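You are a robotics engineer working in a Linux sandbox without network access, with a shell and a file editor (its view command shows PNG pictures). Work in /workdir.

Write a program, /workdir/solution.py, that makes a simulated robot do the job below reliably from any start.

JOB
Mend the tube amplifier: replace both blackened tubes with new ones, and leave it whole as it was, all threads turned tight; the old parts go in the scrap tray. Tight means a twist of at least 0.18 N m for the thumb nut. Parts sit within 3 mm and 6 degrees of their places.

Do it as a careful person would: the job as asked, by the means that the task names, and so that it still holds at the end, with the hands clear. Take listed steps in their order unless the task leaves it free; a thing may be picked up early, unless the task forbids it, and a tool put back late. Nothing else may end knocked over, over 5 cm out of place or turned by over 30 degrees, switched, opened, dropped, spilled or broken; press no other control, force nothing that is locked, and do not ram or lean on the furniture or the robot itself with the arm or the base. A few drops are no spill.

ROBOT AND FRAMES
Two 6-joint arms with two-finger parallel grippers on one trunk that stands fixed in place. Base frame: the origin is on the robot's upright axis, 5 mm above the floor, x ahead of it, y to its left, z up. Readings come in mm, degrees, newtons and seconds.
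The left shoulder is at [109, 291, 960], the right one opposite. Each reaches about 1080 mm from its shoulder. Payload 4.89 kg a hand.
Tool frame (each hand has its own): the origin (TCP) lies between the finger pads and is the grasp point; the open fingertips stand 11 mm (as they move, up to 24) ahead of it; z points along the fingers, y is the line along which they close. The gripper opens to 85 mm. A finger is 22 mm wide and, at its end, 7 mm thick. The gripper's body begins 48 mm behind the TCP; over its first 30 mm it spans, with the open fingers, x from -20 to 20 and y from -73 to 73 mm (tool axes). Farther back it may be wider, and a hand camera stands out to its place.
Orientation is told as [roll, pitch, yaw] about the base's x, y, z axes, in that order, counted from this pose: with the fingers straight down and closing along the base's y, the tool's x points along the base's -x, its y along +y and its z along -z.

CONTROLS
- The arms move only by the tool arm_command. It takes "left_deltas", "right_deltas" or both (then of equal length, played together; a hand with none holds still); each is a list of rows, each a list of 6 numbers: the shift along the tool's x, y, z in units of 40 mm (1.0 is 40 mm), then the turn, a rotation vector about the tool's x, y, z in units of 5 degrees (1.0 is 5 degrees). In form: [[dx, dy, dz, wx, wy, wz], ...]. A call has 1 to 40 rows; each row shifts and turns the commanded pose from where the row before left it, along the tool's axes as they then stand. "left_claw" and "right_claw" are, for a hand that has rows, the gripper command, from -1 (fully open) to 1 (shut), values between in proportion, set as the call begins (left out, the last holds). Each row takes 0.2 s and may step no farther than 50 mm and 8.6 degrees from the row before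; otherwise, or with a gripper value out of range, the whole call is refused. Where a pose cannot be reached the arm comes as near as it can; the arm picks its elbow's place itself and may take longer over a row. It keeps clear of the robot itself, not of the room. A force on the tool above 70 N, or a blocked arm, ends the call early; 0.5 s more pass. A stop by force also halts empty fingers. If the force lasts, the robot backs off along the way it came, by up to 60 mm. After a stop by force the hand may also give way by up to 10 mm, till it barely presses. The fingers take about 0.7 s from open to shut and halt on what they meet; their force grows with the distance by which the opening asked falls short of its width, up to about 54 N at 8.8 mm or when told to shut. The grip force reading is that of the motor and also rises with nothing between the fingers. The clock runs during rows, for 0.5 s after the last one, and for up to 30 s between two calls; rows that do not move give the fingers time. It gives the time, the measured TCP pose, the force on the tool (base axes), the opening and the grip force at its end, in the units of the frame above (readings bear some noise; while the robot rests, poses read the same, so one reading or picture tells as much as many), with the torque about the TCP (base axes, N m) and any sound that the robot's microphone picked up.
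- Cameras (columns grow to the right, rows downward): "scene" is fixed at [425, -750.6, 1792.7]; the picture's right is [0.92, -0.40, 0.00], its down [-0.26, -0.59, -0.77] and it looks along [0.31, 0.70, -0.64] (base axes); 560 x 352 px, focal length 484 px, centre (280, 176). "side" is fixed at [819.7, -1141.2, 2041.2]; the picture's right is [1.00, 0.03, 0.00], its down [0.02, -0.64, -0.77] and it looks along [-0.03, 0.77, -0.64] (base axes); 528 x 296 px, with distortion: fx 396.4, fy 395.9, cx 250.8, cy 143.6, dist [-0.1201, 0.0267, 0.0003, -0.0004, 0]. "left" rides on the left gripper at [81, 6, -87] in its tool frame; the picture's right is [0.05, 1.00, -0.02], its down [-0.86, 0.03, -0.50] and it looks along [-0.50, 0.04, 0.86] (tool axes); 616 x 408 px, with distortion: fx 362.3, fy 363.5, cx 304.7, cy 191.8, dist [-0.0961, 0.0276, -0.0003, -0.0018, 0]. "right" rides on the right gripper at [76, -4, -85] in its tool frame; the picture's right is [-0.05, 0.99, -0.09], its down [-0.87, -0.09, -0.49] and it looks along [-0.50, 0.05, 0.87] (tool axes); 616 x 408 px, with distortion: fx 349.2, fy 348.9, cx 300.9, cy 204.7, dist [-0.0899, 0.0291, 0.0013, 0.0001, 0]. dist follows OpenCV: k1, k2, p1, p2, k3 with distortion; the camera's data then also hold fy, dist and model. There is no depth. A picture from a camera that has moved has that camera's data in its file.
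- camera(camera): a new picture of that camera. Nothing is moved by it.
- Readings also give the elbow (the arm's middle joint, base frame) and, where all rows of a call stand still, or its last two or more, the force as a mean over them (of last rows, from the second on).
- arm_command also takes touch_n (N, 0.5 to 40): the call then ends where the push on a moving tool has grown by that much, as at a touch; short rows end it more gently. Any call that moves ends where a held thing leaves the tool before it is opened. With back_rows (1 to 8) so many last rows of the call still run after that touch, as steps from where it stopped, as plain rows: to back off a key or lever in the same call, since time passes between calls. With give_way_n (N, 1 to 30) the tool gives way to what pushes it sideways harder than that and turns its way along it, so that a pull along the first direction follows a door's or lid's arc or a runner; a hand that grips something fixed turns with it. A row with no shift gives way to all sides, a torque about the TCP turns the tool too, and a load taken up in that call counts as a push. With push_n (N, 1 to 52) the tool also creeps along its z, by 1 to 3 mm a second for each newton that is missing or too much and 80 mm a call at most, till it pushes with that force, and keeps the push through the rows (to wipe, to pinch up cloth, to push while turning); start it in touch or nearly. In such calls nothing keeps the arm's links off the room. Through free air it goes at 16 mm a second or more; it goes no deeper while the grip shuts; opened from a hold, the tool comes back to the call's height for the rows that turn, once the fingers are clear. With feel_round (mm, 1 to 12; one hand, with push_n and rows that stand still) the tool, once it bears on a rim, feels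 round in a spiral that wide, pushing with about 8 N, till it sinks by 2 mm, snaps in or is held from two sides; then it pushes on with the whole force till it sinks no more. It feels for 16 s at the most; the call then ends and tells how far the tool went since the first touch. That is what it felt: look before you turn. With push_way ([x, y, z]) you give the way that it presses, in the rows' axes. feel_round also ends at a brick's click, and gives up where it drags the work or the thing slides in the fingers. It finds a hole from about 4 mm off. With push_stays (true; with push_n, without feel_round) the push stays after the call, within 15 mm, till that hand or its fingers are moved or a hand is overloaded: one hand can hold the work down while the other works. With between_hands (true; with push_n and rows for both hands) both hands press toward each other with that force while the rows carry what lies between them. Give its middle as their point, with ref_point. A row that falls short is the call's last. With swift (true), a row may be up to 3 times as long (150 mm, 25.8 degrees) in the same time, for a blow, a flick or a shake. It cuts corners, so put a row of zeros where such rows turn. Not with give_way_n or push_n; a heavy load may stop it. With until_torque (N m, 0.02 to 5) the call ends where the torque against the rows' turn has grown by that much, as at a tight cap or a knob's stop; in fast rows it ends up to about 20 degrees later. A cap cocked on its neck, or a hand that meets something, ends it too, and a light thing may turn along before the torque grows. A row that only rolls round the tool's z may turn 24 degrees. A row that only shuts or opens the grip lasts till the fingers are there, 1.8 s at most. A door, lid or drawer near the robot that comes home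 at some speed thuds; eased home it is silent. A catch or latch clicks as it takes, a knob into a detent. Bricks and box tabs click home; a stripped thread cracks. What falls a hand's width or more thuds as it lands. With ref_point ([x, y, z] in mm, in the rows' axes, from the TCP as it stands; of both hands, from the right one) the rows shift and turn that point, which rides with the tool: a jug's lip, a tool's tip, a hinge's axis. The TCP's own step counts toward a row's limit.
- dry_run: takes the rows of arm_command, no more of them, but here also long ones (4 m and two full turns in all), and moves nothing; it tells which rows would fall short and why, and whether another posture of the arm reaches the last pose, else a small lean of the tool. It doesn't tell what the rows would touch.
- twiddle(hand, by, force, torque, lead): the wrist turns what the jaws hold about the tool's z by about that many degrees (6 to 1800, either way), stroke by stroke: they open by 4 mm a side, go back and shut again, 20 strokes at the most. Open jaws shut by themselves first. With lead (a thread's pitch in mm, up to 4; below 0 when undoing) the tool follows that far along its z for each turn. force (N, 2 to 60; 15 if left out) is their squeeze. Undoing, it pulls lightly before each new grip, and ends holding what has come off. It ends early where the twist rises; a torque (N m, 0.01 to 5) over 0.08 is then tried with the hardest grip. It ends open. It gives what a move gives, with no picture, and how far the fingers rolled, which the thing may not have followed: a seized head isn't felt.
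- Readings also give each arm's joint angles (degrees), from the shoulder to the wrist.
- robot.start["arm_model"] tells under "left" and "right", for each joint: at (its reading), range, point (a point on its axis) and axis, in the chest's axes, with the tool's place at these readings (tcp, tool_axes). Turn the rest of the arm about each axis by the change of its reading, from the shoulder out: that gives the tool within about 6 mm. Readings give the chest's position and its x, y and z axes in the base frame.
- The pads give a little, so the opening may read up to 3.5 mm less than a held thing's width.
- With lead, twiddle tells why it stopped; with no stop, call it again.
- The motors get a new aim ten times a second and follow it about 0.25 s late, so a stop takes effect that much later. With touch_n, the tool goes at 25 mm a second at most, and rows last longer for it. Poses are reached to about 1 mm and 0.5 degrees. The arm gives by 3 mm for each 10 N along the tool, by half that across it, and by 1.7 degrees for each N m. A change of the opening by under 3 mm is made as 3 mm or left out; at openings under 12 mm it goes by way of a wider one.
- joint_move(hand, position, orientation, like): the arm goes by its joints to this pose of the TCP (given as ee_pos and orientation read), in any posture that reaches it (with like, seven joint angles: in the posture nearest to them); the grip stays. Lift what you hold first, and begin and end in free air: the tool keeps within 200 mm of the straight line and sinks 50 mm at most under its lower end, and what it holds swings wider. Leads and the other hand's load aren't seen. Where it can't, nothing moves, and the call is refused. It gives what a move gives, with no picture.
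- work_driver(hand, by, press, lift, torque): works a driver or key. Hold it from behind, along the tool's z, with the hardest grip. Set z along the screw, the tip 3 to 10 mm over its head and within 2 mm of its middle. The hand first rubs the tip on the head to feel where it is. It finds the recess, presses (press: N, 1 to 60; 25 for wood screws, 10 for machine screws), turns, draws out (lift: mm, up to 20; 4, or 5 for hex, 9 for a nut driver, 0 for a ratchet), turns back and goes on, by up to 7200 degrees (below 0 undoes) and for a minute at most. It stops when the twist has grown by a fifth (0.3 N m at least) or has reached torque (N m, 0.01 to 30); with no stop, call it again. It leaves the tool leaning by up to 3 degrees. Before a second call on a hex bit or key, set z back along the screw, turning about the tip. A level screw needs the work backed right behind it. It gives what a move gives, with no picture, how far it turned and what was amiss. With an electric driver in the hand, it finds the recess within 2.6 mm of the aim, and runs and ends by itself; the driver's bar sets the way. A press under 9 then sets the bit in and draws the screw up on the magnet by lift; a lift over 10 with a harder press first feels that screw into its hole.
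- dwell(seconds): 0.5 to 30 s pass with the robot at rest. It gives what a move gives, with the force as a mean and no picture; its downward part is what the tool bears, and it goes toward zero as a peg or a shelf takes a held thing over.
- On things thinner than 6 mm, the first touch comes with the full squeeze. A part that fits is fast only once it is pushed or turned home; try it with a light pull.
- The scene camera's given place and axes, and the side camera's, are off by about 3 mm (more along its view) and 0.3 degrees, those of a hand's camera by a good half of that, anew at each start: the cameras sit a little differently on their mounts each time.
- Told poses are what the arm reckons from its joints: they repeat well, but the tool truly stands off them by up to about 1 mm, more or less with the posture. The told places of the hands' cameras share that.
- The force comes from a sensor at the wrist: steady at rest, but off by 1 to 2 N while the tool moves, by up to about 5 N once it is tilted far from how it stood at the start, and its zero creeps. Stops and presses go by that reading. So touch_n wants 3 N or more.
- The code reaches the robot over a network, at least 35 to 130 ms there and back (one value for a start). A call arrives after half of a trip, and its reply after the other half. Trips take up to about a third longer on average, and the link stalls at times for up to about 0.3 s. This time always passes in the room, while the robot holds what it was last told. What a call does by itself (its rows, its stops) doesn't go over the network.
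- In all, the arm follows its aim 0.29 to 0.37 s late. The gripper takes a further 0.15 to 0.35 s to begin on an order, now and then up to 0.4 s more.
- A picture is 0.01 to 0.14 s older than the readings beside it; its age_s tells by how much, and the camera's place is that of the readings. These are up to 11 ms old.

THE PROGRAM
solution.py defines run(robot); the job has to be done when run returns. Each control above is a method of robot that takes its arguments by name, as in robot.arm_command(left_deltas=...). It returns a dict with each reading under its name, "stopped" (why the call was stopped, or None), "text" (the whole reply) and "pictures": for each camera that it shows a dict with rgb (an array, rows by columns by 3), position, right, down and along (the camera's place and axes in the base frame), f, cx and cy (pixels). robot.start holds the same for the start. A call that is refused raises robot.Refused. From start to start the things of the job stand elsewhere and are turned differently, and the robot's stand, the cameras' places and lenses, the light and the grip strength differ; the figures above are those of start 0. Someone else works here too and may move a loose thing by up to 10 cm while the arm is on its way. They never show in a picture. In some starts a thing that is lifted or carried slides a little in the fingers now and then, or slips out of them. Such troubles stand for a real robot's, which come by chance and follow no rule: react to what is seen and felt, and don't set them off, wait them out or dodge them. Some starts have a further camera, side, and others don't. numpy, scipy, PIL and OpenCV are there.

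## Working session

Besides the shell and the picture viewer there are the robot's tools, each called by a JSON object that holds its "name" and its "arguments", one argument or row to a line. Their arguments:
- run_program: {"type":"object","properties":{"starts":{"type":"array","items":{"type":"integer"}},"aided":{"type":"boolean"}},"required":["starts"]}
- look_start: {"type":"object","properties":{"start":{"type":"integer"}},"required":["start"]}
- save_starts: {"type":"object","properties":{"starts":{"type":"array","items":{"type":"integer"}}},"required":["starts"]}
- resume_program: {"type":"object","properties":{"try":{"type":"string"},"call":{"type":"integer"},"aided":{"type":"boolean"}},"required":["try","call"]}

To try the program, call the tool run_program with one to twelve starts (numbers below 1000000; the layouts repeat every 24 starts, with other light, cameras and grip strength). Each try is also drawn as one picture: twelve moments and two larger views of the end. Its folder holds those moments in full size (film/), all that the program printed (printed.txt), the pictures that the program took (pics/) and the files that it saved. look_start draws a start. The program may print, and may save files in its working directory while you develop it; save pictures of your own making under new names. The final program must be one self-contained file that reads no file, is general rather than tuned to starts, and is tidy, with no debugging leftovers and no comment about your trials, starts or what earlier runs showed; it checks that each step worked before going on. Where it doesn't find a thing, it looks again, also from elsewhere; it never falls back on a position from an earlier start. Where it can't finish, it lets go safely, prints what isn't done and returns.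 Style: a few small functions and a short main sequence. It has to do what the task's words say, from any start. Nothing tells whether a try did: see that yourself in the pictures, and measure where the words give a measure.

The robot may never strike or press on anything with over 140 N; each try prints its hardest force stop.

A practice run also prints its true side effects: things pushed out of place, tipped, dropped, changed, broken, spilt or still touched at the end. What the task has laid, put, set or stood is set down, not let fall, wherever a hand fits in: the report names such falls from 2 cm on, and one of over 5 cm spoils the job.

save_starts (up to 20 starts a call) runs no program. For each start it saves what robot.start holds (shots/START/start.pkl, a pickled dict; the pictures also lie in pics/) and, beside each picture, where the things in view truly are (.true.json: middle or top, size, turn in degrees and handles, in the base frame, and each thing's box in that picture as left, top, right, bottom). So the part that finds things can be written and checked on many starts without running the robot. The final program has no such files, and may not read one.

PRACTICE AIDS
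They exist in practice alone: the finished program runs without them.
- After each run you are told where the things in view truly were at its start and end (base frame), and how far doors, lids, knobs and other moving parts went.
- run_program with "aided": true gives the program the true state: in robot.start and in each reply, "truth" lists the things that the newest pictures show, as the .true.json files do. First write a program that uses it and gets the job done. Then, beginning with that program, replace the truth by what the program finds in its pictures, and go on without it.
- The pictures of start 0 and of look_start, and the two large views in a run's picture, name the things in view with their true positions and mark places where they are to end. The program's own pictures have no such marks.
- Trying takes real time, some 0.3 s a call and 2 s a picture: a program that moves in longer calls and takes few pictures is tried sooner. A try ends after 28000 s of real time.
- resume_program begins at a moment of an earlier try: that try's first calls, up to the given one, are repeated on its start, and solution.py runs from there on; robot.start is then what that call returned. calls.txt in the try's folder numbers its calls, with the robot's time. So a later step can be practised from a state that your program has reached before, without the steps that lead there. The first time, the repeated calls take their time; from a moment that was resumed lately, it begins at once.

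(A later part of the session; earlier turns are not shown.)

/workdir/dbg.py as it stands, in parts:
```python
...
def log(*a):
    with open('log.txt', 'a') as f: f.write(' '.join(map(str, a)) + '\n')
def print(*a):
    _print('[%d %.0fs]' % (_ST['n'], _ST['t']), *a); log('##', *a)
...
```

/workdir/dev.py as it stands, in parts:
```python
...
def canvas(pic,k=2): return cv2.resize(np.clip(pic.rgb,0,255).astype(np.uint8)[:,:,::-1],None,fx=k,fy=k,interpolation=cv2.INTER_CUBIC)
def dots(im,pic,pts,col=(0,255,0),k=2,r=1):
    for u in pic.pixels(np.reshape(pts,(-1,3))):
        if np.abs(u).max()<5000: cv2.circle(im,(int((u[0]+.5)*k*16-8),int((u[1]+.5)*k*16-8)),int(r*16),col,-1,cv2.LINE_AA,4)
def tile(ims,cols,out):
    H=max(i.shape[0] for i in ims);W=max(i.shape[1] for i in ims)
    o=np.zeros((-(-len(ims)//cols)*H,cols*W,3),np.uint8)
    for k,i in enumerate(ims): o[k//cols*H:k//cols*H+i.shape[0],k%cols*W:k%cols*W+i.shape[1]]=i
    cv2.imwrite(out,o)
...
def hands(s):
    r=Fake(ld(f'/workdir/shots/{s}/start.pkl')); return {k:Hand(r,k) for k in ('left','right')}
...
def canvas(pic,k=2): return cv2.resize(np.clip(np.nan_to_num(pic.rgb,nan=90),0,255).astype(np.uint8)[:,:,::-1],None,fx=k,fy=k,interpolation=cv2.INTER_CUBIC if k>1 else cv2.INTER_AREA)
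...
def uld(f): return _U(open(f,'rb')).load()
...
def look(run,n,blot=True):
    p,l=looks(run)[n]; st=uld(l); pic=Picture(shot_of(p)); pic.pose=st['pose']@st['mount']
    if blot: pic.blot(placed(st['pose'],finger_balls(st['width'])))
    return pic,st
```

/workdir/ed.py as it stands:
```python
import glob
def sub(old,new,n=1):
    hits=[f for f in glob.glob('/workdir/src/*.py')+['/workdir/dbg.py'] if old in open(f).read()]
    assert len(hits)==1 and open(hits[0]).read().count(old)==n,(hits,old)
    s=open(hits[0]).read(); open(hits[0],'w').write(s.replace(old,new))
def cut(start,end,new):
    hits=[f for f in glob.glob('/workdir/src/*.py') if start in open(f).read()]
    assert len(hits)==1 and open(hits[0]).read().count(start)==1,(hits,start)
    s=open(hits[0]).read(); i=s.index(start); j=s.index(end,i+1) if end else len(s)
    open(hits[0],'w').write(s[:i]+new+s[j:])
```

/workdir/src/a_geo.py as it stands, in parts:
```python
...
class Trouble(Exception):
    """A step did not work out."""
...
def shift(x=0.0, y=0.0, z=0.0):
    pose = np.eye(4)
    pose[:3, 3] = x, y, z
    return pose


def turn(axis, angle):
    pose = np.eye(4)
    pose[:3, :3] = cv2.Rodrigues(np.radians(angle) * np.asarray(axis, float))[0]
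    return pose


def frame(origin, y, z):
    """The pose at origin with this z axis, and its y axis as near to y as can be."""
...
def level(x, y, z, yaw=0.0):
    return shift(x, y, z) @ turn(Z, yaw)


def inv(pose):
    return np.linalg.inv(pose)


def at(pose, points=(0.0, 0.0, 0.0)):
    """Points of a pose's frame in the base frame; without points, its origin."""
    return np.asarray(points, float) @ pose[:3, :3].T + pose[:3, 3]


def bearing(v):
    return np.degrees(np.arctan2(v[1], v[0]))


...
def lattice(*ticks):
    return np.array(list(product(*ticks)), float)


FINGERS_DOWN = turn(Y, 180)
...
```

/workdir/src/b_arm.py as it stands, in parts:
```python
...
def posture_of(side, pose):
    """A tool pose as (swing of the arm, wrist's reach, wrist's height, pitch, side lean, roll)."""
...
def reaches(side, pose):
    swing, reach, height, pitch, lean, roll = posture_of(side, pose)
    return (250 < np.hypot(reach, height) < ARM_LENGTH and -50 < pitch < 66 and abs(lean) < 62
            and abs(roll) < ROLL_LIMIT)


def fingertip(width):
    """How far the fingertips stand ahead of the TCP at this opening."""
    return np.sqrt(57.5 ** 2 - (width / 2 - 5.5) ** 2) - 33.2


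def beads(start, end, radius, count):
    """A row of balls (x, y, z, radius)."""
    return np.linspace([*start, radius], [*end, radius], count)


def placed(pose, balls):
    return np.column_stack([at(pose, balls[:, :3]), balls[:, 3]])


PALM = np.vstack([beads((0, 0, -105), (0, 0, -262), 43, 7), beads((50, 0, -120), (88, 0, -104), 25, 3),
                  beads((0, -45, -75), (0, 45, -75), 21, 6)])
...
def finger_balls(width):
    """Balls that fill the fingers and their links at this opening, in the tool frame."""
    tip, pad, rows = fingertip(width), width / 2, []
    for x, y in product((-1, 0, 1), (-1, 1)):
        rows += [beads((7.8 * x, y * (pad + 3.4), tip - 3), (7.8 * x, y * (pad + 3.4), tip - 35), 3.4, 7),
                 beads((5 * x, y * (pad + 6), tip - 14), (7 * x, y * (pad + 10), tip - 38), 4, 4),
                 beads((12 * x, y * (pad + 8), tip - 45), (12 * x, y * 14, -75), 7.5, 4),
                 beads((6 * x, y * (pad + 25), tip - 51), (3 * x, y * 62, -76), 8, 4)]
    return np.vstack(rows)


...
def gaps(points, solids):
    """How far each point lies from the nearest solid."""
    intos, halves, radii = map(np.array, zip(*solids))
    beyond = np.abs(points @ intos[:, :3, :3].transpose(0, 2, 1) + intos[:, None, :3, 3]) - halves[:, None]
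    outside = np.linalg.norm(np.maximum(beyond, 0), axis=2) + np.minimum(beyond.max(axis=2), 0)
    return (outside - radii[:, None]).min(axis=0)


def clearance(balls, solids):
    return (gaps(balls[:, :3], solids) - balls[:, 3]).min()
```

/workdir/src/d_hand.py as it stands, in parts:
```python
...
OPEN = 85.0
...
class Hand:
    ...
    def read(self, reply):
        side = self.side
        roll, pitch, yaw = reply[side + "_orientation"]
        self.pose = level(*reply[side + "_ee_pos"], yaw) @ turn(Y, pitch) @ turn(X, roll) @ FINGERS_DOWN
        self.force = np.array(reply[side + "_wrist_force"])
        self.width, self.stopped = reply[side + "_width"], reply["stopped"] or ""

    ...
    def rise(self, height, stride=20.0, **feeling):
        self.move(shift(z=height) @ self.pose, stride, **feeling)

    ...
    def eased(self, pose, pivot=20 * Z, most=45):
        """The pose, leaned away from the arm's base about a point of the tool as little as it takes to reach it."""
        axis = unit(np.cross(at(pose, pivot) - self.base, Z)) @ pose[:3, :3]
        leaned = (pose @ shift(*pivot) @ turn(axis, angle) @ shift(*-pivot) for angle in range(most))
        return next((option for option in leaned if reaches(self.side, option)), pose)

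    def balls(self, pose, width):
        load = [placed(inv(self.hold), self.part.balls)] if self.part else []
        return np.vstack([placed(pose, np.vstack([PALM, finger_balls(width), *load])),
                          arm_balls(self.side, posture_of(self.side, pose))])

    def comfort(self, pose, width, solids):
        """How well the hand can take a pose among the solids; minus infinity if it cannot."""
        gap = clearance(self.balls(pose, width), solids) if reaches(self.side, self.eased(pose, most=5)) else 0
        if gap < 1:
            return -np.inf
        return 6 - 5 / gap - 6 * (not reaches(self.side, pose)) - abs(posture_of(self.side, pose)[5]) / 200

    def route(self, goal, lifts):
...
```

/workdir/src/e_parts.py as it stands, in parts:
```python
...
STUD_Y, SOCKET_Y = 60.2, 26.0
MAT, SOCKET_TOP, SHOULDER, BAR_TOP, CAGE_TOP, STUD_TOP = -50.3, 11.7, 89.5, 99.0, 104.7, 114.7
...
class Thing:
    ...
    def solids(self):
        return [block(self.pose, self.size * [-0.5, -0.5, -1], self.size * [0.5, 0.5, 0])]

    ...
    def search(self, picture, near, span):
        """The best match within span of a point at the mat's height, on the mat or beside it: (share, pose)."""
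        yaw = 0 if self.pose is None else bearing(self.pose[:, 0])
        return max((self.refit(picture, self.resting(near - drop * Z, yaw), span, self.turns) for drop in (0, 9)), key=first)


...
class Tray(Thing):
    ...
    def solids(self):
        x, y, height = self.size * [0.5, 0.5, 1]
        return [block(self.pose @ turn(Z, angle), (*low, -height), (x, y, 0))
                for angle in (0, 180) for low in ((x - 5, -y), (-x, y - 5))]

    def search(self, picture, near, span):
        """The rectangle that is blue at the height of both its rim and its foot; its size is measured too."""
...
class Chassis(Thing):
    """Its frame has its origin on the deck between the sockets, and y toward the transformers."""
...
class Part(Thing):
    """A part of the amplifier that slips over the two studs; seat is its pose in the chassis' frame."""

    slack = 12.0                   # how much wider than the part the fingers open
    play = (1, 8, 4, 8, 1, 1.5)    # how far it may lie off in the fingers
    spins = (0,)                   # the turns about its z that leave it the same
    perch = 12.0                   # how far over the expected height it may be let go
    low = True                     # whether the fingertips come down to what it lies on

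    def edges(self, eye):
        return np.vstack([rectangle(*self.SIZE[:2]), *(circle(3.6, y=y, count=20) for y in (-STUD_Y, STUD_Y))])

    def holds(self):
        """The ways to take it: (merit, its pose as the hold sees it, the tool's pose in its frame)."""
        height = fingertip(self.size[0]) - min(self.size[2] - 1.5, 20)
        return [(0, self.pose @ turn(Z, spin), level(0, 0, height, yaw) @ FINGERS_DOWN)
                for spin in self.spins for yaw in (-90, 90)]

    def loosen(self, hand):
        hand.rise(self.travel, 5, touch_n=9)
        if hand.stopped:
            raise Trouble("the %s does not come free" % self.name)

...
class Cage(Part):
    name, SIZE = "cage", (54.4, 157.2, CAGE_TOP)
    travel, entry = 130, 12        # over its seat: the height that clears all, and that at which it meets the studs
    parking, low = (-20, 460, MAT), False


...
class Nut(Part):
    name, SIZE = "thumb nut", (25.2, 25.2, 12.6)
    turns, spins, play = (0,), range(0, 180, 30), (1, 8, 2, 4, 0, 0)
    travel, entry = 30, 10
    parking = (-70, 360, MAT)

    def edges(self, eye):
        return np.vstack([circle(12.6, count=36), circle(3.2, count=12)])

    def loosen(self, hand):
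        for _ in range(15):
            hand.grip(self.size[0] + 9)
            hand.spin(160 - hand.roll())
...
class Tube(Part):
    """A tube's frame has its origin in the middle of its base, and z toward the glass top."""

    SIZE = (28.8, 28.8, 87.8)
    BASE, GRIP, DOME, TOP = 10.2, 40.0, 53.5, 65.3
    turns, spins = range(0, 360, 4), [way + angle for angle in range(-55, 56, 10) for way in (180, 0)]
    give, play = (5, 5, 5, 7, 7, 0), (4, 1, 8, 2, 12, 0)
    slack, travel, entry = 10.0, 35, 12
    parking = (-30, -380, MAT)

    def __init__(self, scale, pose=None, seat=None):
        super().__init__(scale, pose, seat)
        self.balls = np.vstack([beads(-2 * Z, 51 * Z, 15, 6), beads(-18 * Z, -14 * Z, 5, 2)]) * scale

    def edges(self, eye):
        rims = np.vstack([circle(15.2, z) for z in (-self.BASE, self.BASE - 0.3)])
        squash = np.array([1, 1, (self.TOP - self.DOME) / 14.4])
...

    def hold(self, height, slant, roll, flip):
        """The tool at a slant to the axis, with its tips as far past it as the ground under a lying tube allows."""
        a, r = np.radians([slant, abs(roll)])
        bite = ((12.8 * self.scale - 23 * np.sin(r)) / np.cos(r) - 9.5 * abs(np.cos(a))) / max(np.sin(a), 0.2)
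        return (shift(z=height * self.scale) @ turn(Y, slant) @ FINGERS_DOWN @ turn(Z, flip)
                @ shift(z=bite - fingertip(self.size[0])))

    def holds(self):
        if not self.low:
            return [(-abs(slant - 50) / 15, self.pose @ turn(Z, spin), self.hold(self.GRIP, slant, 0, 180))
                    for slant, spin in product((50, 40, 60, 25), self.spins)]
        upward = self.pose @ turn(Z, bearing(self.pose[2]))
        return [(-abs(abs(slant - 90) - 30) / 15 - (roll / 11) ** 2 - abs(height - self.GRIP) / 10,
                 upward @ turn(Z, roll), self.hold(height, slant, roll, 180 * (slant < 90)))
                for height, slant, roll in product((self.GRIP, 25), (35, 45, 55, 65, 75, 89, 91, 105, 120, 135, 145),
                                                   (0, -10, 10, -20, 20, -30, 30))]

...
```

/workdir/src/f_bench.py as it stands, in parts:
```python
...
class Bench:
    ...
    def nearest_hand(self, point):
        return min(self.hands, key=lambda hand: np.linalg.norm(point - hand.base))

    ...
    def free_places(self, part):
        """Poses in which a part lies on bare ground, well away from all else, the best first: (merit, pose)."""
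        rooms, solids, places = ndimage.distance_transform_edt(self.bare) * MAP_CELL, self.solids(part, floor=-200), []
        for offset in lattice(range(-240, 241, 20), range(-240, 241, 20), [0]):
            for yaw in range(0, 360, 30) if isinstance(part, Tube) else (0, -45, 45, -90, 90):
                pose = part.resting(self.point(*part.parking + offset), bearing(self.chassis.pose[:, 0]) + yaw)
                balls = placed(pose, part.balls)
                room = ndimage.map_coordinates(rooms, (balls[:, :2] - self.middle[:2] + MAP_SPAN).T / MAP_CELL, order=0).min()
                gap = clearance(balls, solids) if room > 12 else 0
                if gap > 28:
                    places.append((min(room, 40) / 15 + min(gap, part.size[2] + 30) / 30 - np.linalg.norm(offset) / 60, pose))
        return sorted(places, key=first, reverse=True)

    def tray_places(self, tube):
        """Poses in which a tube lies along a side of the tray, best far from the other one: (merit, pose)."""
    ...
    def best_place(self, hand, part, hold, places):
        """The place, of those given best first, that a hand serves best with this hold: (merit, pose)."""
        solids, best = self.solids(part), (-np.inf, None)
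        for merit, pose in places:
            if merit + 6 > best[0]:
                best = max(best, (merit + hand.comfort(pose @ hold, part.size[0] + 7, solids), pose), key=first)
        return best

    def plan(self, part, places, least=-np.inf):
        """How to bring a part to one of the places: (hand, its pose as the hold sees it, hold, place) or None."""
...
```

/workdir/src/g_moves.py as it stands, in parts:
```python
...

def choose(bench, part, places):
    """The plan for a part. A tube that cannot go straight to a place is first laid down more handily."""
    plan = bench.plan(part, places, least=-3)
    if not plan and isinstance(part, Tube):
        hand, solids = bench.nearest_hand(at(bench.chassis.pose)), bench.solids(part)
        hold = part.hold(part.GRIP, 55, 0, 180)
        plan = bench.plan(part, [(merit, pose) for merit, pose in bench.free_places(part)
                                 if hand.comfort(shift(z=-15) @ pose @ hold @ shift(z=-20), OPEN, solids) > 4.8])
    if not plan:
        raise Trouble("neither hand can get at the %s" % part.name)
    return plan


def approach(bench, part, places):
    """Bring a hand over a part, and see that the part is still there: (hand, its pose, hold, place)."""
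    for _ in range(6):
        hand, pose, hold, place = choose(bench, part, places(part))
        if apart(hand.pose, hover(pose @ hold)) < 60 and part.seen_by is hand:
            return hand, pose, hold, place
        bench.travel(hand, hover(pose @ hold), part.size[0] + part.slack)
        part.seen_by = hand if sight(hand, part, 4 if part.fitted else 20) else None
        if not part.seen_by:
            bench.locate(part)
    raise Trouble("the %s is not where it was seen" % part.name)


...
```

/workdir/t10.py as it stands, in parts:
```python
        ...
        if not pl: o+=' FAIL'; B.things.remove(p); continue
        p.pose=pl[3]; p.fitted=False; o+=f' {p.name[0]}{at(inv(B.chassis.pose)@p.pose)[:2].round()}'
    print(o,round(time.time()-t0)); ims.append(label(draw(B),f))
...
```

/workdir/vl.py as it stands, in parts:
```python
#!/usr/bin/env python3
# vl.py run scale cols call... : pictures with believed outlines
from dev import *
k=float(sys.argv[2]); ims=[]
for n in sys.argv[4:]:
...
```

```bash
cd /workdir && cat > t15.py <<'E'
from dev import *
for s in sys.argv[1:]:
    B,steps,_,_=uld(f'runs/016_start{s}/state_4.pkl'); p=steps[4][1]
    hand,pose,hold,place=B.plan(p,B.tray_places(p)); w=p.size[0]+p.slack
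    print(s,'az',bearing(-(inv(B.chassis.pose)@pose@hold)[:,2]),at(pose@hold))
    S=B.solids(p)
    for h in range(35,-1,-5):
        b=hand.balls(shift(z=h)@pose@hold,w); print(h,[round(clearance(b,[x]),1) for x in S if clearance(b,[x])<15], round(clearance(b,p.solids()),1))
E
python t15.py 0 2
```

```text
0 az 165.0 [839.16 232.54 864.53]
35 [np.float64(5.2), np.float64(3.9), np.float64(14.8)] 8.5
30 [np.float64(3.3), np.float64(3.9), np.float64(12.5)] 6.1
25 [np.float64(2.4), np.float64(3.9), np.float64(9.8)] 4.6
20 [np.float64(1.9), np.float64(3.9), np.float64(7.7)] 4.0
15 [np.float64(1.9), np.float64(3.9), np.float64(5.8)] 4.0
10 [np.float64(1.9), np.float64(3.9), np.float64(4.5)] 4.0
5 [np.float64(1.9), np.float64(3.9), np.float64(4.2)] 4.0
0 [np.float64(1.9), np.float64(3.9), np.float64(3.0)] 4.0
2 az 165.0 [835.44  70.26 863.46]
35 [np.float64(5.7), np.float64(3.2), np.float64(14.2)] 9.1
30 [np.float64(3.3), np.float64(3.2), np.float64(12.1)] 6.6
25 [np.float64(2.4), np.float64(3.2), np.float64(9.4)] 4.8
20 [np.float64(1.3), np.float64(3.2), np.float64(7.1)] 4.1
15 [np.float64(1.3), np.float64(3.2), np.float64(5.4)] 4.1
10 [np.float64(1.3), np.float64(3.2), np.float64(3.9)] 4.1
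5 [np.float64(1.3), np.float64(3.2), np.float64(3.4)] 4.1
0 [np.float64(1.3), np.float64(3.2), np.float64(2.9)] 4.0
```

```bash
cd /workdir && cat > t16.py <<'E'
from dev import *
import re
import matplotlib; matplotlib.use('Agg')
E
python -c "import matplotlib" ; cat > t16.py <<'E'
from dev import *
import re
def vec(s): return np.array([float(x) for x in re.findall(r'-?[\d.]+',s)])
for s in [0,1,2,4,5,9,11,12,13,16]:
    B,steps,_,_=uld(f'runs/016_start{s}/state_4.pkl')
    L=open(f'runs/016_start{s}/log.txt').read().split('STEP 4')[1].split('\n')
    i=next(i for i,l in enumerate(L) if 'take/lower' in l)
    def rd(l):
        m=re.search(r'-> (\[.*?\]) (\[.*?\]) F (\[.*?\]) T (\[.*?\]) w ([\d.]+)',l); p,o,F,T=map(vec,m.groups()[:4])
        return level(*p,o[2])@turn(Y,o[1])@turn(X,o[0])@FINGERS_DOWN,F,T,float(m[5])
    P,F,T,w=rd(L[i]); _,F0,T0,_=rd(L[i-1])
    n=int(L[i].split()[0]); st=uld(f'runs/016_start{s}/look_{n-2:03d}.pkl'); ch=st['chassis']
    other=[t for t in st['things'] if isinstance(t,OldTube)][1]
    print(s,'dF tool',(F-F0)@P[:3,:3],'dT',(T-T0)@P[:3,:3])
    for name,S in (('stud',ch.solids()),('tube',other.solids())):
        o=[]
        for d in range(0,56,5):
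            best=99
            for k in (-1,1):
                u=np.arange(0,50,.25)
                pts=np.array([[x,k*(w/2+uu),fingertip(w)-d] for uu in u for x in (-7.5,-4,0,4,7.5)])
                g=gaps(at(P,pts),S).reshape(len(u),-1).min(1)
                if (g<0).any(): best=min(best,u[(g<0).argmax()])
            o.append(best)
        print('   ',name,np.array(o).round(1))
E
python t16.py
```

```text
0 dF tool [0.05 1.39 0.73] dT [ 0.19 -0.01  0.  ]
    stud [ 8. 11. 99. 99. 99. 99. 99. 99. 99. 99. 99. 99.]
    tube [30.  23.5 22.8 25.  99.  99.  99.  99.  99.  99.  99.  99. ]
1 dF tool [1.21 0.09 0.9 ] dT [ 0.02 -0.17 -0.  ]
    stud [ 8.2 10.2 99.  99.  99.  99.  99.  99.  99.  99.  99.  99. ]
    tube [99.  21.  18.2 17.8 19.5 25.8 99.  99.  99.  99.  99.  99. ]
2 dF tool [ 0.28  0.09 -0.03] dT [-0.    0.    0.05]
    stud [ 8.2 11.5 99.  99.  99.  99.  99.  99.  99.  99.  99.  99. ]
    tube [23.5 19.5 19.  20.8 99.  99.  99.  99.  99.  99.  99.  99. ]
4 dF tool [-0.12  0.    0.29] dT [0.01 0.02 0.02]
    stud [ 9.5 12.2 99.  99.  99.  99.  99.  99.  99.  99.  99.  99. ]
    tube [99.  25.5 25.  29.  99.  99.  99.  99.  99.  99.  99.  99. ]
5 dF tool [ 0.12  0.15 -0.21] dT [-0.01 -0.01 -0.  ]
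    stud [ 9.  11.5 99.  99.  99.  99.  99.  99.  99.  99.  99.  99. ]
    tube [99.  27.2 23.2 23.  26.2 99.  99.  99.  99.  99.  99.  99. ]
9 dF tool [ 0.07 -0.1   0.07] dT [-0.02 -0.02  0.01]
    stud [ 9.2 11.8 99.  99.  99.  99.  99.  99.  99.  99.  99.  99. ]
    tube [99.  23.2 20.  19.5 21.2 28.2 99.  99.  99.  99.  99.  99. ]
11 dF tool [0.36 0.22 0.34] dT [ 0.01 -0.08  0.  ]
    stud [ 8.5 11.8 99.  99.  99.  99.  99.  99.  99.  99.  99.  99. ]
    tube [22.8 19.2 18.8 21.2 99.  99.  99.  99.  99.  99.  99.  99. ]
12 dF tool [ 0.13 -0.51  0.58] dT [-0.05  0.04  0.03]
    stud [ 9. 12. 99. 99. 99. 99. 99. 99. 99. 99. 99. 99.]
    tube [99.  24.8 21.5 21.5 24.2 99.  99.  99.  99.  99.  99.  99. ]
13 dF tool [ 0.89  1.66 -0.44] dT [ 0.01 -0.01  0.05]
    stud [ 8.2 11.2 99.  99.  99.  99.  99.  99.  99.  99.  99.  99. ]
    tube [23.2 19.2 18.8 20.5 99.  99.  99.  99.  99.  99.  99.  99. ]
16 dF tool [-0.18  0.12  0.7 ] dT [-0.   -0.03  0.02]
    stud [ 9.8 12.5 99.  99.  99.  99.  99.  99.  99.  99.  99.  99. ]
    tube [99.  25.  21.8 21.5 24.  99.  99.  99.  99.  99.  99.  99. ]Traceback (most recent call last):
  File "<string>", line 1, in <module>
    import matplotlib
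ModuleNotFoundError: No module named 'matplotlib'
```

```bash
cd /workdir && cat >> t16.py <<'E'
    C=inv(ch.pose)@P
    for x in (-11,0,11): 
        q=at(C,[[x,k*(w/2+6.5),fingertip(w)] for k in (-1,1)]); q=q[q[:,1].argmin()]
        print('    corner',x,(q-np.array([0,-STUD_Y,SHOULDER])*ch.scale).round(1), np.hypot(q[0],q[1]+STUD_Y*ch.scale).round(1))
E
python t16.py | grep -v -E "stud|tube"; python vl.py 016_start0 2 1 163
```

```text
0 dF tool [0.05 1.39 0.73] dT [ 0.19 -0.01  0.  ]
    corner -11 [5.5 5.2 1.4] 7.6
    corner 0 [-1.2  7.  -7.1] 7.1
    corner 11 [ -8.    8.9 -15.5] 12.0
1 dF tool [1.21 0.09 0.9 ] dT [ 0.02 -0.17 -0.  ]
    corner -11 [5.1 5.4 0.5] 7.4
    corner 0 [-0.1  6.8 -9. ] 6.8
    corner 11 [ -5.4   8.3 -18.6] 9.9
2 dF tool [ 0.28  0.09 -0.03] dT [-0.    0.    0.05]
    corner -11 [4.9 5.1 0.3] 7.0
    corner 0 [-2.   6.9 -8.1] 7.2
    corner 11 [ -8.8   8.8 -16.5] 12.4
4 dF tool [-0.12  0.    0.29] dT [0.01 0.02 0.02]
    corner -11 [5.8 6.6 2.6] 8.8
    corner 0 [-1.   8.5 -5.8] 8.5
    corner 11 [ -7.8  10.3 -14.2] 12.9
5 dF tool [ 0.12  0.15 -0.21] dT [-0.01 -0.01 -0.  ]
    corner -11 [5.9 6.  3.8] 8.4
    corner 0 [ 0.6  7.4 -5.8] 7.4
    corner 11 [ -4.7   8.8 -15.3] 10.0
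9 dF tool [ 0.07 -0.1   0.07] dT [-0.02 -0.02  0.01]
    corner -11 [5.4 6.4 1.2] 8.4
    corner 0 [ 0.1  7.9 -8.3] 7.9
    corner 11 [ -5.2   9.3 -17.8] 10.7
11 dF tool [0.36 0.22 0.34] dT [ 0.01 -0.08  0.  ]
    corner -11 [5.2 5.5 1.3] 7.6
    corner 0 [-1.6  7.3 -7.2] 7.5
    corner 11 [ -8.4   9.1 -15.6] 12.4
12 dF tool [ 0.13 -0.51  0.58] dT [-0.05  0.04  0.03]
    corner -11 [5.6 6.2 3.1] 8.4
    corner 0 [ 0.2  7.6 -6.5] 7.6
    corner 11 [ -5.1   9.  -16. ] 10.4
13 dF tool [ 0.89  1.66 -0.44] dT [ 0.01 -0.01  0.05]
    corner -11 [5.1 5.3 0.2] 7.3
    corner 0 [-1.7  7.1 -8.2] 7.3
    corner 11 [ -8.5   9.  -16.6] 12.4
16 dF tool [-0.18  0.12  0.7 ] dT [-0.   -0.03  0.02]
    corner -11 [5.8 7.1 2.5] 9.1
    corner 0 [ 0.4  8.5 -7. ] 8.5
    corner 11 [ -4.9  10.  -16.5] 11.1
```

View /workdir/v/a.png

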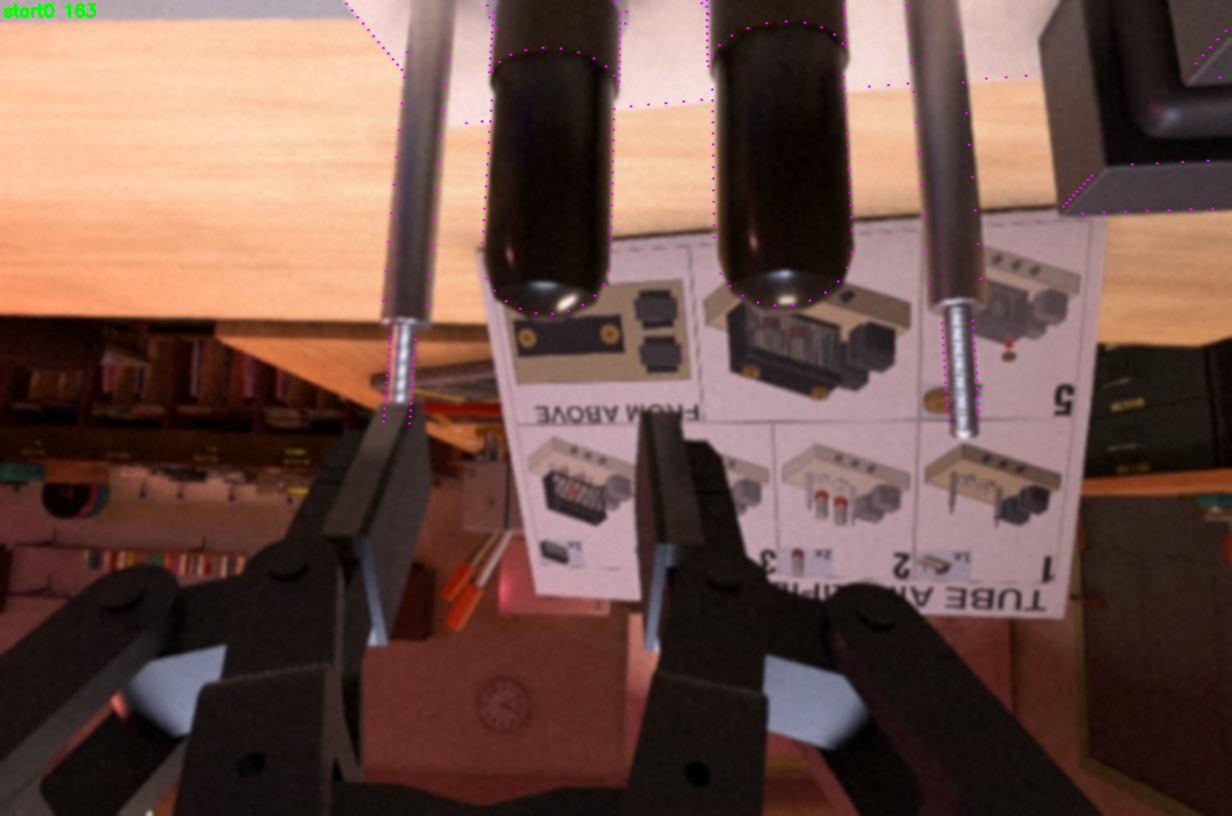

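```bash
cd /workdir && cat > t17.py <<'E'
from dev import *
ims=[]
for run,n in (('016_start0',163),('016_start5',146)):
    p,st=look(run,n,False); p.pose=st['mount']; w=st['width']; k=4
    p.rgb=np.clip(p.rgb/255,0,1)**.55*255
    im=canvas(p,k)
    for s in (-1,1):
        for x,c in ((7.5,(0,255,0)),):
            for u in (6.5,10,15,20,25,30):
                dots(im,p,[[x,s*(w/2+u),fingertip(w)-d] for d in range(0,60,5)],c,k,1.5)
        dots(im,p,[[11,s*(w/2+u),fingertip(w)-d] for u in (0,6.5) for d in (0,37.5)],(0,0,255),k,2)
    ims.append(im[750:1350,400:1900])
tile(ims,1,'v/a.png')
E
python t17.py
```

```text
(no output)
```

View /workdir/v/a.png

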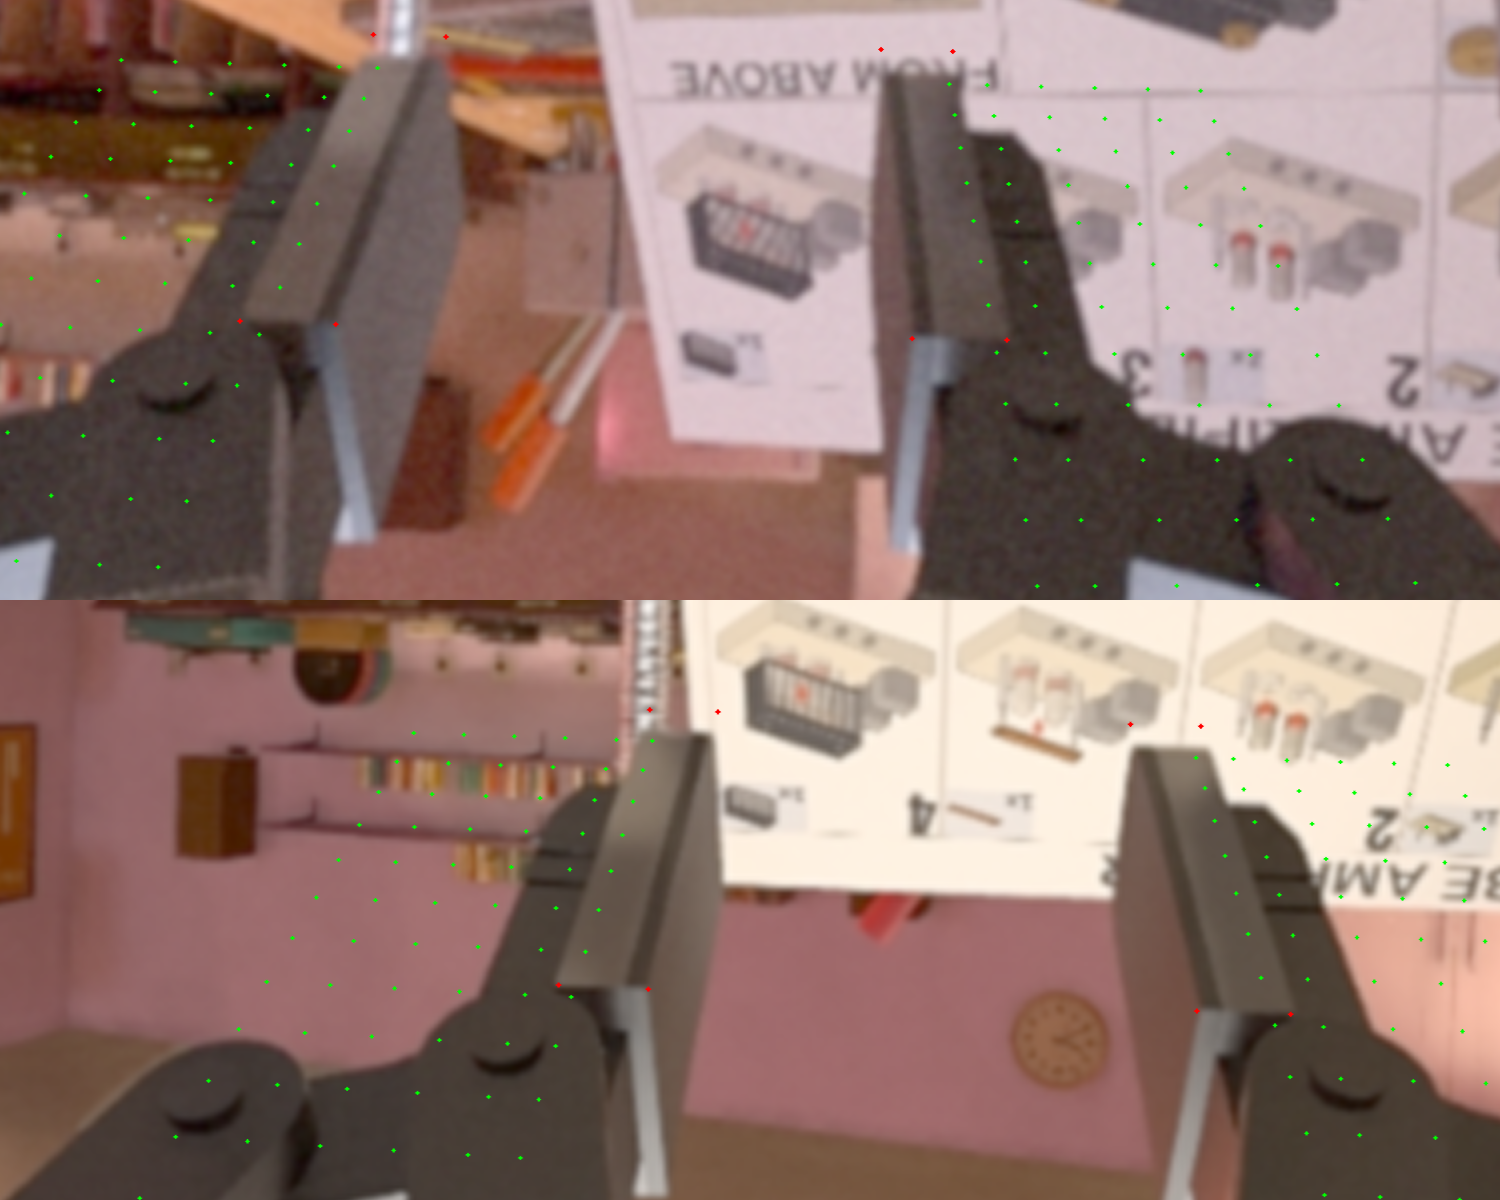

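```bash
cd /workdir
python - <<'E'
from ed import *
sub("beads((5 * x, y * (pad + 6), tip - 14), (7 * x, y * (pad + 10), tip - 38), 4, 4),","beads((5 * x, y * (pad + 8.5), tip - 9), (9 * x, y * (pad + 24), tip - 46), 3.6, 8),")
E
cat > t18.py <<'E'
from dev import *
for s in (0.96,):
  ch=Chassis(s,np.eye(4)); T=[Tube(s,shift(0,y*s,(SOCKET_TOP+Tube.BASE)*s)) for y in (-26,26)]
  for t,others in ((T[0],[T[1]]),(T[1],[T[0]])):
    S=ch.solids()+sum((o.solids() for o in others),[])
    for height in (40,47):
        print('tube y',t.pose[1,3],'height',height); azs=np.arange(70,291,10); print('     ',' '.join('%4d'%a for a in azs))
        for slant in (15,25,35,45,55,65):
            o=[]
            for az in azs:
                P=t.pose@turn(Z,az)@t.hold(height,slant,0,180)
                b=np.vstack([PALM,finger_balls(t.size[0]+7)])
                o.append(min(clearance(placed(shift(z=h)@P,b),S) for h in (0,5,10,20,30)))
            print('  %3d'%slant,' '.join('%4.0f'%a if a>0 else '   .' for a in o))
E
python t18.py
```

```text
tube y -24.96 height 40
        70   80   90  100  110  120  130  140  150  160  170  180  190  200  210  220  230  240  250  260  270  280  290
   15   11   16   21   16   11    7    5    3    .    .    .    .    .    .    .    .    .    .    2    7   13    7    2
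   25    6   11   17   11    6    2    0    .    .    .    .    .    .    .    .    .    .    .    0    6   11    6    0
   35    .    5    6    5    .    .    .    .    .    .    .    .    .    .    .    .    .    .    .    5    9    5    .
   45    .    .    .    .    .    .    .    .    .    .    .    .    .    .    .    .    .    .    .    6   11    6    .
   55    .    .    .    .    .    .    .    .    .    .    .    .    .    .    .    .    .    .    2    6   12    6    2
   65    .    .    .    .    .    .    .    .    .    .    .    .    .    .    .    .    .    .    2    7   13    7    2
tube y -24.96 height 47
        70   80   90  100  110  120  130  140  150  160  170  180  190  200  210  220  230  240  250  260  270  280  290
   15   15   19   23   19   15   11    7    4    2    .    .    .    .    .    .    .    .    .    2    8   13    8    2
   25   11   15   20   15   11    7    6    3    .    .    .    .    .    .    .    .    .    .    1    6   11    6    1
   35    4    9   13    9    4    1    0    .    .    .    .    .    .    .    .    .    .    .    1    6   11    6    1
   45    .    .    .    .    .    .    .    .    .    .    .    .    .    .    .    .    .    .    1    7   12    7    1
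   55    .    .    .    .    .    .    .    .    .    .    .    .    .    .    .    .    .    .    2    6   12    6    2
   65    .    .    .    .    .    .    .    .    .    .    .    .    .    .    .    .    .    .    2    7   13    7    2
tube y 24.96 height 40
        70   80   90  100  110  120  130  140  150  160  170  180  190  200  210  220  230  240  250  260  270  280  290
   15    2    7   13    7    2    .    .    .    .    .    .    .    .    .    .    3    5    7   11   16   21   16   11
   25    0    6   11    6    0    .    .    .    .    .    .    .    .    .    .    .    0    2    6   11   17   11    6
   35    .    5    9    5    .    .    .    .    .    .    .    .    .    .    .    .    .    .    .    5    6    5    .
   45    .    6   11    6    .    .    .    .    .    .    .    .    .    .    .    .    .    .    .    .    .    .    .
   55    .    .    .    .    .    .    .    .    .    .    .    .    .    .    .    .    .    .    .    .    .    .    .
   65    .    .    .    .    .    .    .    .    .    .    .    .    .    .    .    .    .    .    .    .    .    .    .
tube y 24.96 height 47
        70   80   90  100  110  120  130  140  150  160  170  180  190  200  210  220  230  240  250  260  270  280  290
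   15    2    8   13    8    2    .    .    .    .    .    .    .    .    .    2    4    7   11   15   19   23   19   15
   25    1    6   11    6    1    .    .    .    .    .    .    .    .    .    .    3    6    7   11   15   20   15   11
   35    1    6   11    6    1    .    .    .    .    .    .    .    .    .    .    .    0    1    4    9   13    9    4
   45    1    7   12    7    1    .    .    .    .    .    .    .    .    .    .    .    .    .    .    .    .    .    .
   55    .    .    1    .    .    .    .    .    .    .    .    .    .    .    .    .    .    .    .    .    .    .    .
   65    .    .    .    .    .    .    .    .    .    .    .    .    .    .    .    .    .    .    .    .    .    .    .
```

```bash
cd /workdir && python - <<'E'
from ed import *
sub("turns, spins = range(0, 360, 4), [way + angle for angle in range(-55, 56, 10) for way in (180, 0)]","turns, spins = range(0, 360, 4), range(0, 360, 10)")
sub("slack, travel, entry = 10.0, 35, 12","slack, travel, entry = 10.0, 95, 12")
sub("(50, 40, 60, 25)","(50, 40, 60, 30)")
sub("""        \"\"\"How well the hand can take a pose among the solids; minus infinity if it cannot.\"\"\"
        gap = clearance(self.balls(pose, width), solids) if reaches(self.side, self.eased(pose, most=5)) else 0
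        if gap < 1:
            return -np.inf
        return 6 - 5 / gap - 6 * (not reaches(self.side, pose)) - abs(posture_of(self.side, pose)[5]) / 200
""","""        \"\"\"How well the hand can come down to a pose among the solids; minus infinity if it cannot.\"\"\"
        if not reaches(self.side, self.eased(pose, most=5)):
            return -np.inf
        balls, gap = self.balls(pose, width), np.inf
        for height in (0, 12, 24):
            gap = min(gap, clearance(placed(shift(z=height), balls), solids))
            if gap < 1:
                return -np.inf
        return 6 - 8 / gap - 6 * (not reaches(self.side, pose)) - abs(posture_of(self.side, pose)[5]) / 200
""")
E
cat > t19.py <<'E'
from dev import *
ims=[]
for s in (10,15):
    B,steps,_,_=uld(f'runs/016_start{s}/state_2.pkl'); p=steps[2][1]
    P=B.free_places(p); print(s,at(B.chassis.pose),bearing(B.chassis.pose[:,0]),len(P),[at(q)[:2].round() for m,q in P[:8]])
    h=B.hands[0]
    for m,pose,hold in p.holds(): print(h.comfort(pose@hold,p.size[0]+12,B.solids(p)),posture_of('left',pose@hold), B.best_place(h,p,hold,P)[0])
    g=lattice(np.arange(-750,751,3),np.arange(-750,751,3),[0])+B.middle; im=np.repeat(B.bare[...,None]*np.uint8(110),3,2)
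    for t in [B.chassis,*B.things]: im[(gaps(g+6*Z,t.solids())<2).reshape(501,501)]={Cage:(255,0,0),Bar:(0,150,255),Nut:(0,255,255),NewTube:(0,0,255)}.get(type(t),(255,255,255))
    ims+= [im[::-1,::-1][75:427].copy(), cv2.imread(f'runs/016_start{s}/pics/000_scene.png')]
tile(ims,2,'v/a.png')
E
ls runs/016_start10/pics | head -5; python t19.py
```

```text
000_left.json
000_left.png
000_right.json
000_right.png
000_scene.json
10 [907.69 262.43 805.17] -13.447209322419242 256 [array([1118.,  708.]), array([1122.,  728.]), array([1137.,  703.]), array([1152.,  679.]), array([1157.,  699.]), array([1132.,  684.]), array([1127.,  747.]), array([1142.,  723.])]
5.136381114633147 [  -1.59  751.73  192.56   -0.     -0.   -101.86] -inf
5.254958109278462 [ -1.59 751.73 192.56   0.     0.    78.14] -inf
15 [887.66 360.34 804.86] -25.047630505978766 497 [array([1097.,  808.]), array([1116.,  800.]), array([1106.,  827.]), array([1078.,  817.]), array([1124.,  818.]), array([1124.,  818.]), array([1124.,  818.]), array([1124.,  818.])]
5.051017885064603 [   5.17  718.92  194.61   -0.     -0.   -120.22] -inf
5.353196161678998 [  5.17 718.92 194.61   0.     0.    59.78] -inf
```

View /workdir/v/a.png

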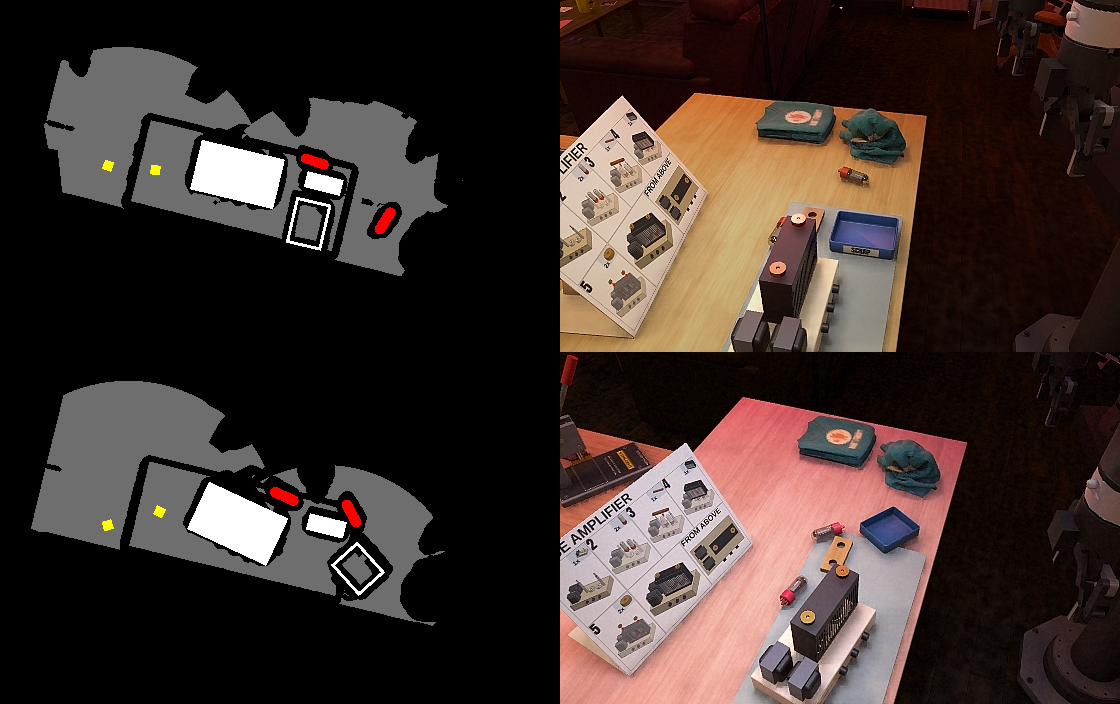

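```bash
cd /workdir && python - <<'E'
from ed import *
cut('''    def holds(self):
        """The ways to take it''','''    def loosen(self, hand):
        hand.rise(self.travel''','''    def hold(self, slant=0, yaw=90):
        """The tool's pose in the part's frame."""
        depth = min(self.size[2] - 1.5, 20) - 10 * np.sin(np.radians(abs(slant)))
        return level(0, 0, -depth, yaw) @ turn(Y, slant) @ FINGERS_DOWN @ shift(z=-fingertip(self.size[0]))

    def holds(self):
        """The ways to take it: (merit, its pose as the hold sees it, hold)."""
        return [(-abs(slant) * self.slant_cost, self.pose @ turn(Z, spin), self.hold(slant, yaw))
                for spin, slant, yaw in product(self.spins, (0, -15, 15, -28, 28), (-90, 90))]

''')
sub('''    low = True                     # whether''','''    slant_cost = 0.1               # the merit lost for each degree by which the hand leans
    low = True                     # whether''')
sub('''    travel, entry = 30, 10
    parking = (-70, 360, MAT)''','''    travel, entry, slant_cost = 30, 10, 0.5
    parking = (-70, 310, MAT)''')
sub("parking, low = (-20, 460, MAT), False","parking, low = (-20, 440, MAT), False")
sub("def hold(self, height, slant, roll, flip):","def hold(self, slant=55, height=GRIP, roll=0):")
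sub("@ FINGERS_DOWN @ turn(Z, flip)","@ FINGERS_DOWN @ turn(Z, 180 * (slant < 90))")
sub("self.hold(self.GRIP, slant, 0, 180))","self.hold(slant))")
sub("self.hold(height, slant, roll, 180 * (slant < 90)))","self.hold(slant, height, roll))")
cut("def choose(bench","def approach(",'''def choose(bench, part, places):
    """The plan for a part. If it cannot go straight to a place in a good hold, it is first laid down more handily."""
    plan = bench.plan(part, places, least=-3)
    if not plan:
        hand, solids = bench.nearest_hand(at(bench.chassis.pose)), bench.solids(part)
        plan = bench.plan(part, [(merit, pose) for merit, pose in bench.free_places(part)
                                 if hand.comfort(shift(z=-8) @ pose @ part.hold() @ shift(z=-15), OPEN, solids) > 4.3])
    if not plan:
        raise Trouble("neither hand can get at the %s" % part.name)
    return plan


''')
sub('''            for yaw in range(0, 360, 30) if isinstance(part, Tube) else (0, -45, 45, -90, 90):''','''            for yaw in part.parked_yaws:''')
sub('''    slant_cost = 0.1  ''','''    parked_yaws = (-90, 90, -45, 45, 0)
    slant_cost = 0.1  ''')
sub('''    parking = (-30, -380, MAT)''','''    parking, parked_yaws = (-30, -380, MAT), range(0, 360, 30)''')
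sub('''                    places.append((min(room, 40) / 15 + min(gap, part.size[2] + 30) / 30 - np.linalg.norm(offset) / 60, pose))''','''                    merit = min(room, 40) / 15 + min(gap, part.size[2] + 30) / 30 + (abs(yaw) == 90) / 2
                    places.append((merit - np.linalg.norm(offset) / 60, pose))''')
E
sed -i "s/o+=f' {p.name\[0\]}{at(inv(B.chassis.pose)@p.pose)\[:2\].round()}'/o+=f' {p.name[0]}{at(inv(B.chassis.pose)@p.pose)[:2].round()}a{np.degrees(np.arccos(min(1,-pl[2][2,2]))):.0f}'/" t10.py
nproc; (for s in 0 1 2 4 5 9 10 11 12 13 15 16; do echo 016_start$s; done) | xargs python t10.py
```

```text
2
016_start0: t[-50. 291.]a0 t[ 10. 291.]a0 c[ 40. 482.]a0 r[  0. 231.]a0 1
   old NoneTraceback (most recent call last):
  File "/workdir/t10.py", line 18, in <module>
    pl=B.plan(p,B.tray_places(p))
                ~~~~~~~~~~~~~^^^
  File "/workdir/src/f_bench.py", line 176, in tray_places
    other = next(thing for thing in self.things if isinstance(thing, OldTube) and thing is not tube)
StopIteration
```

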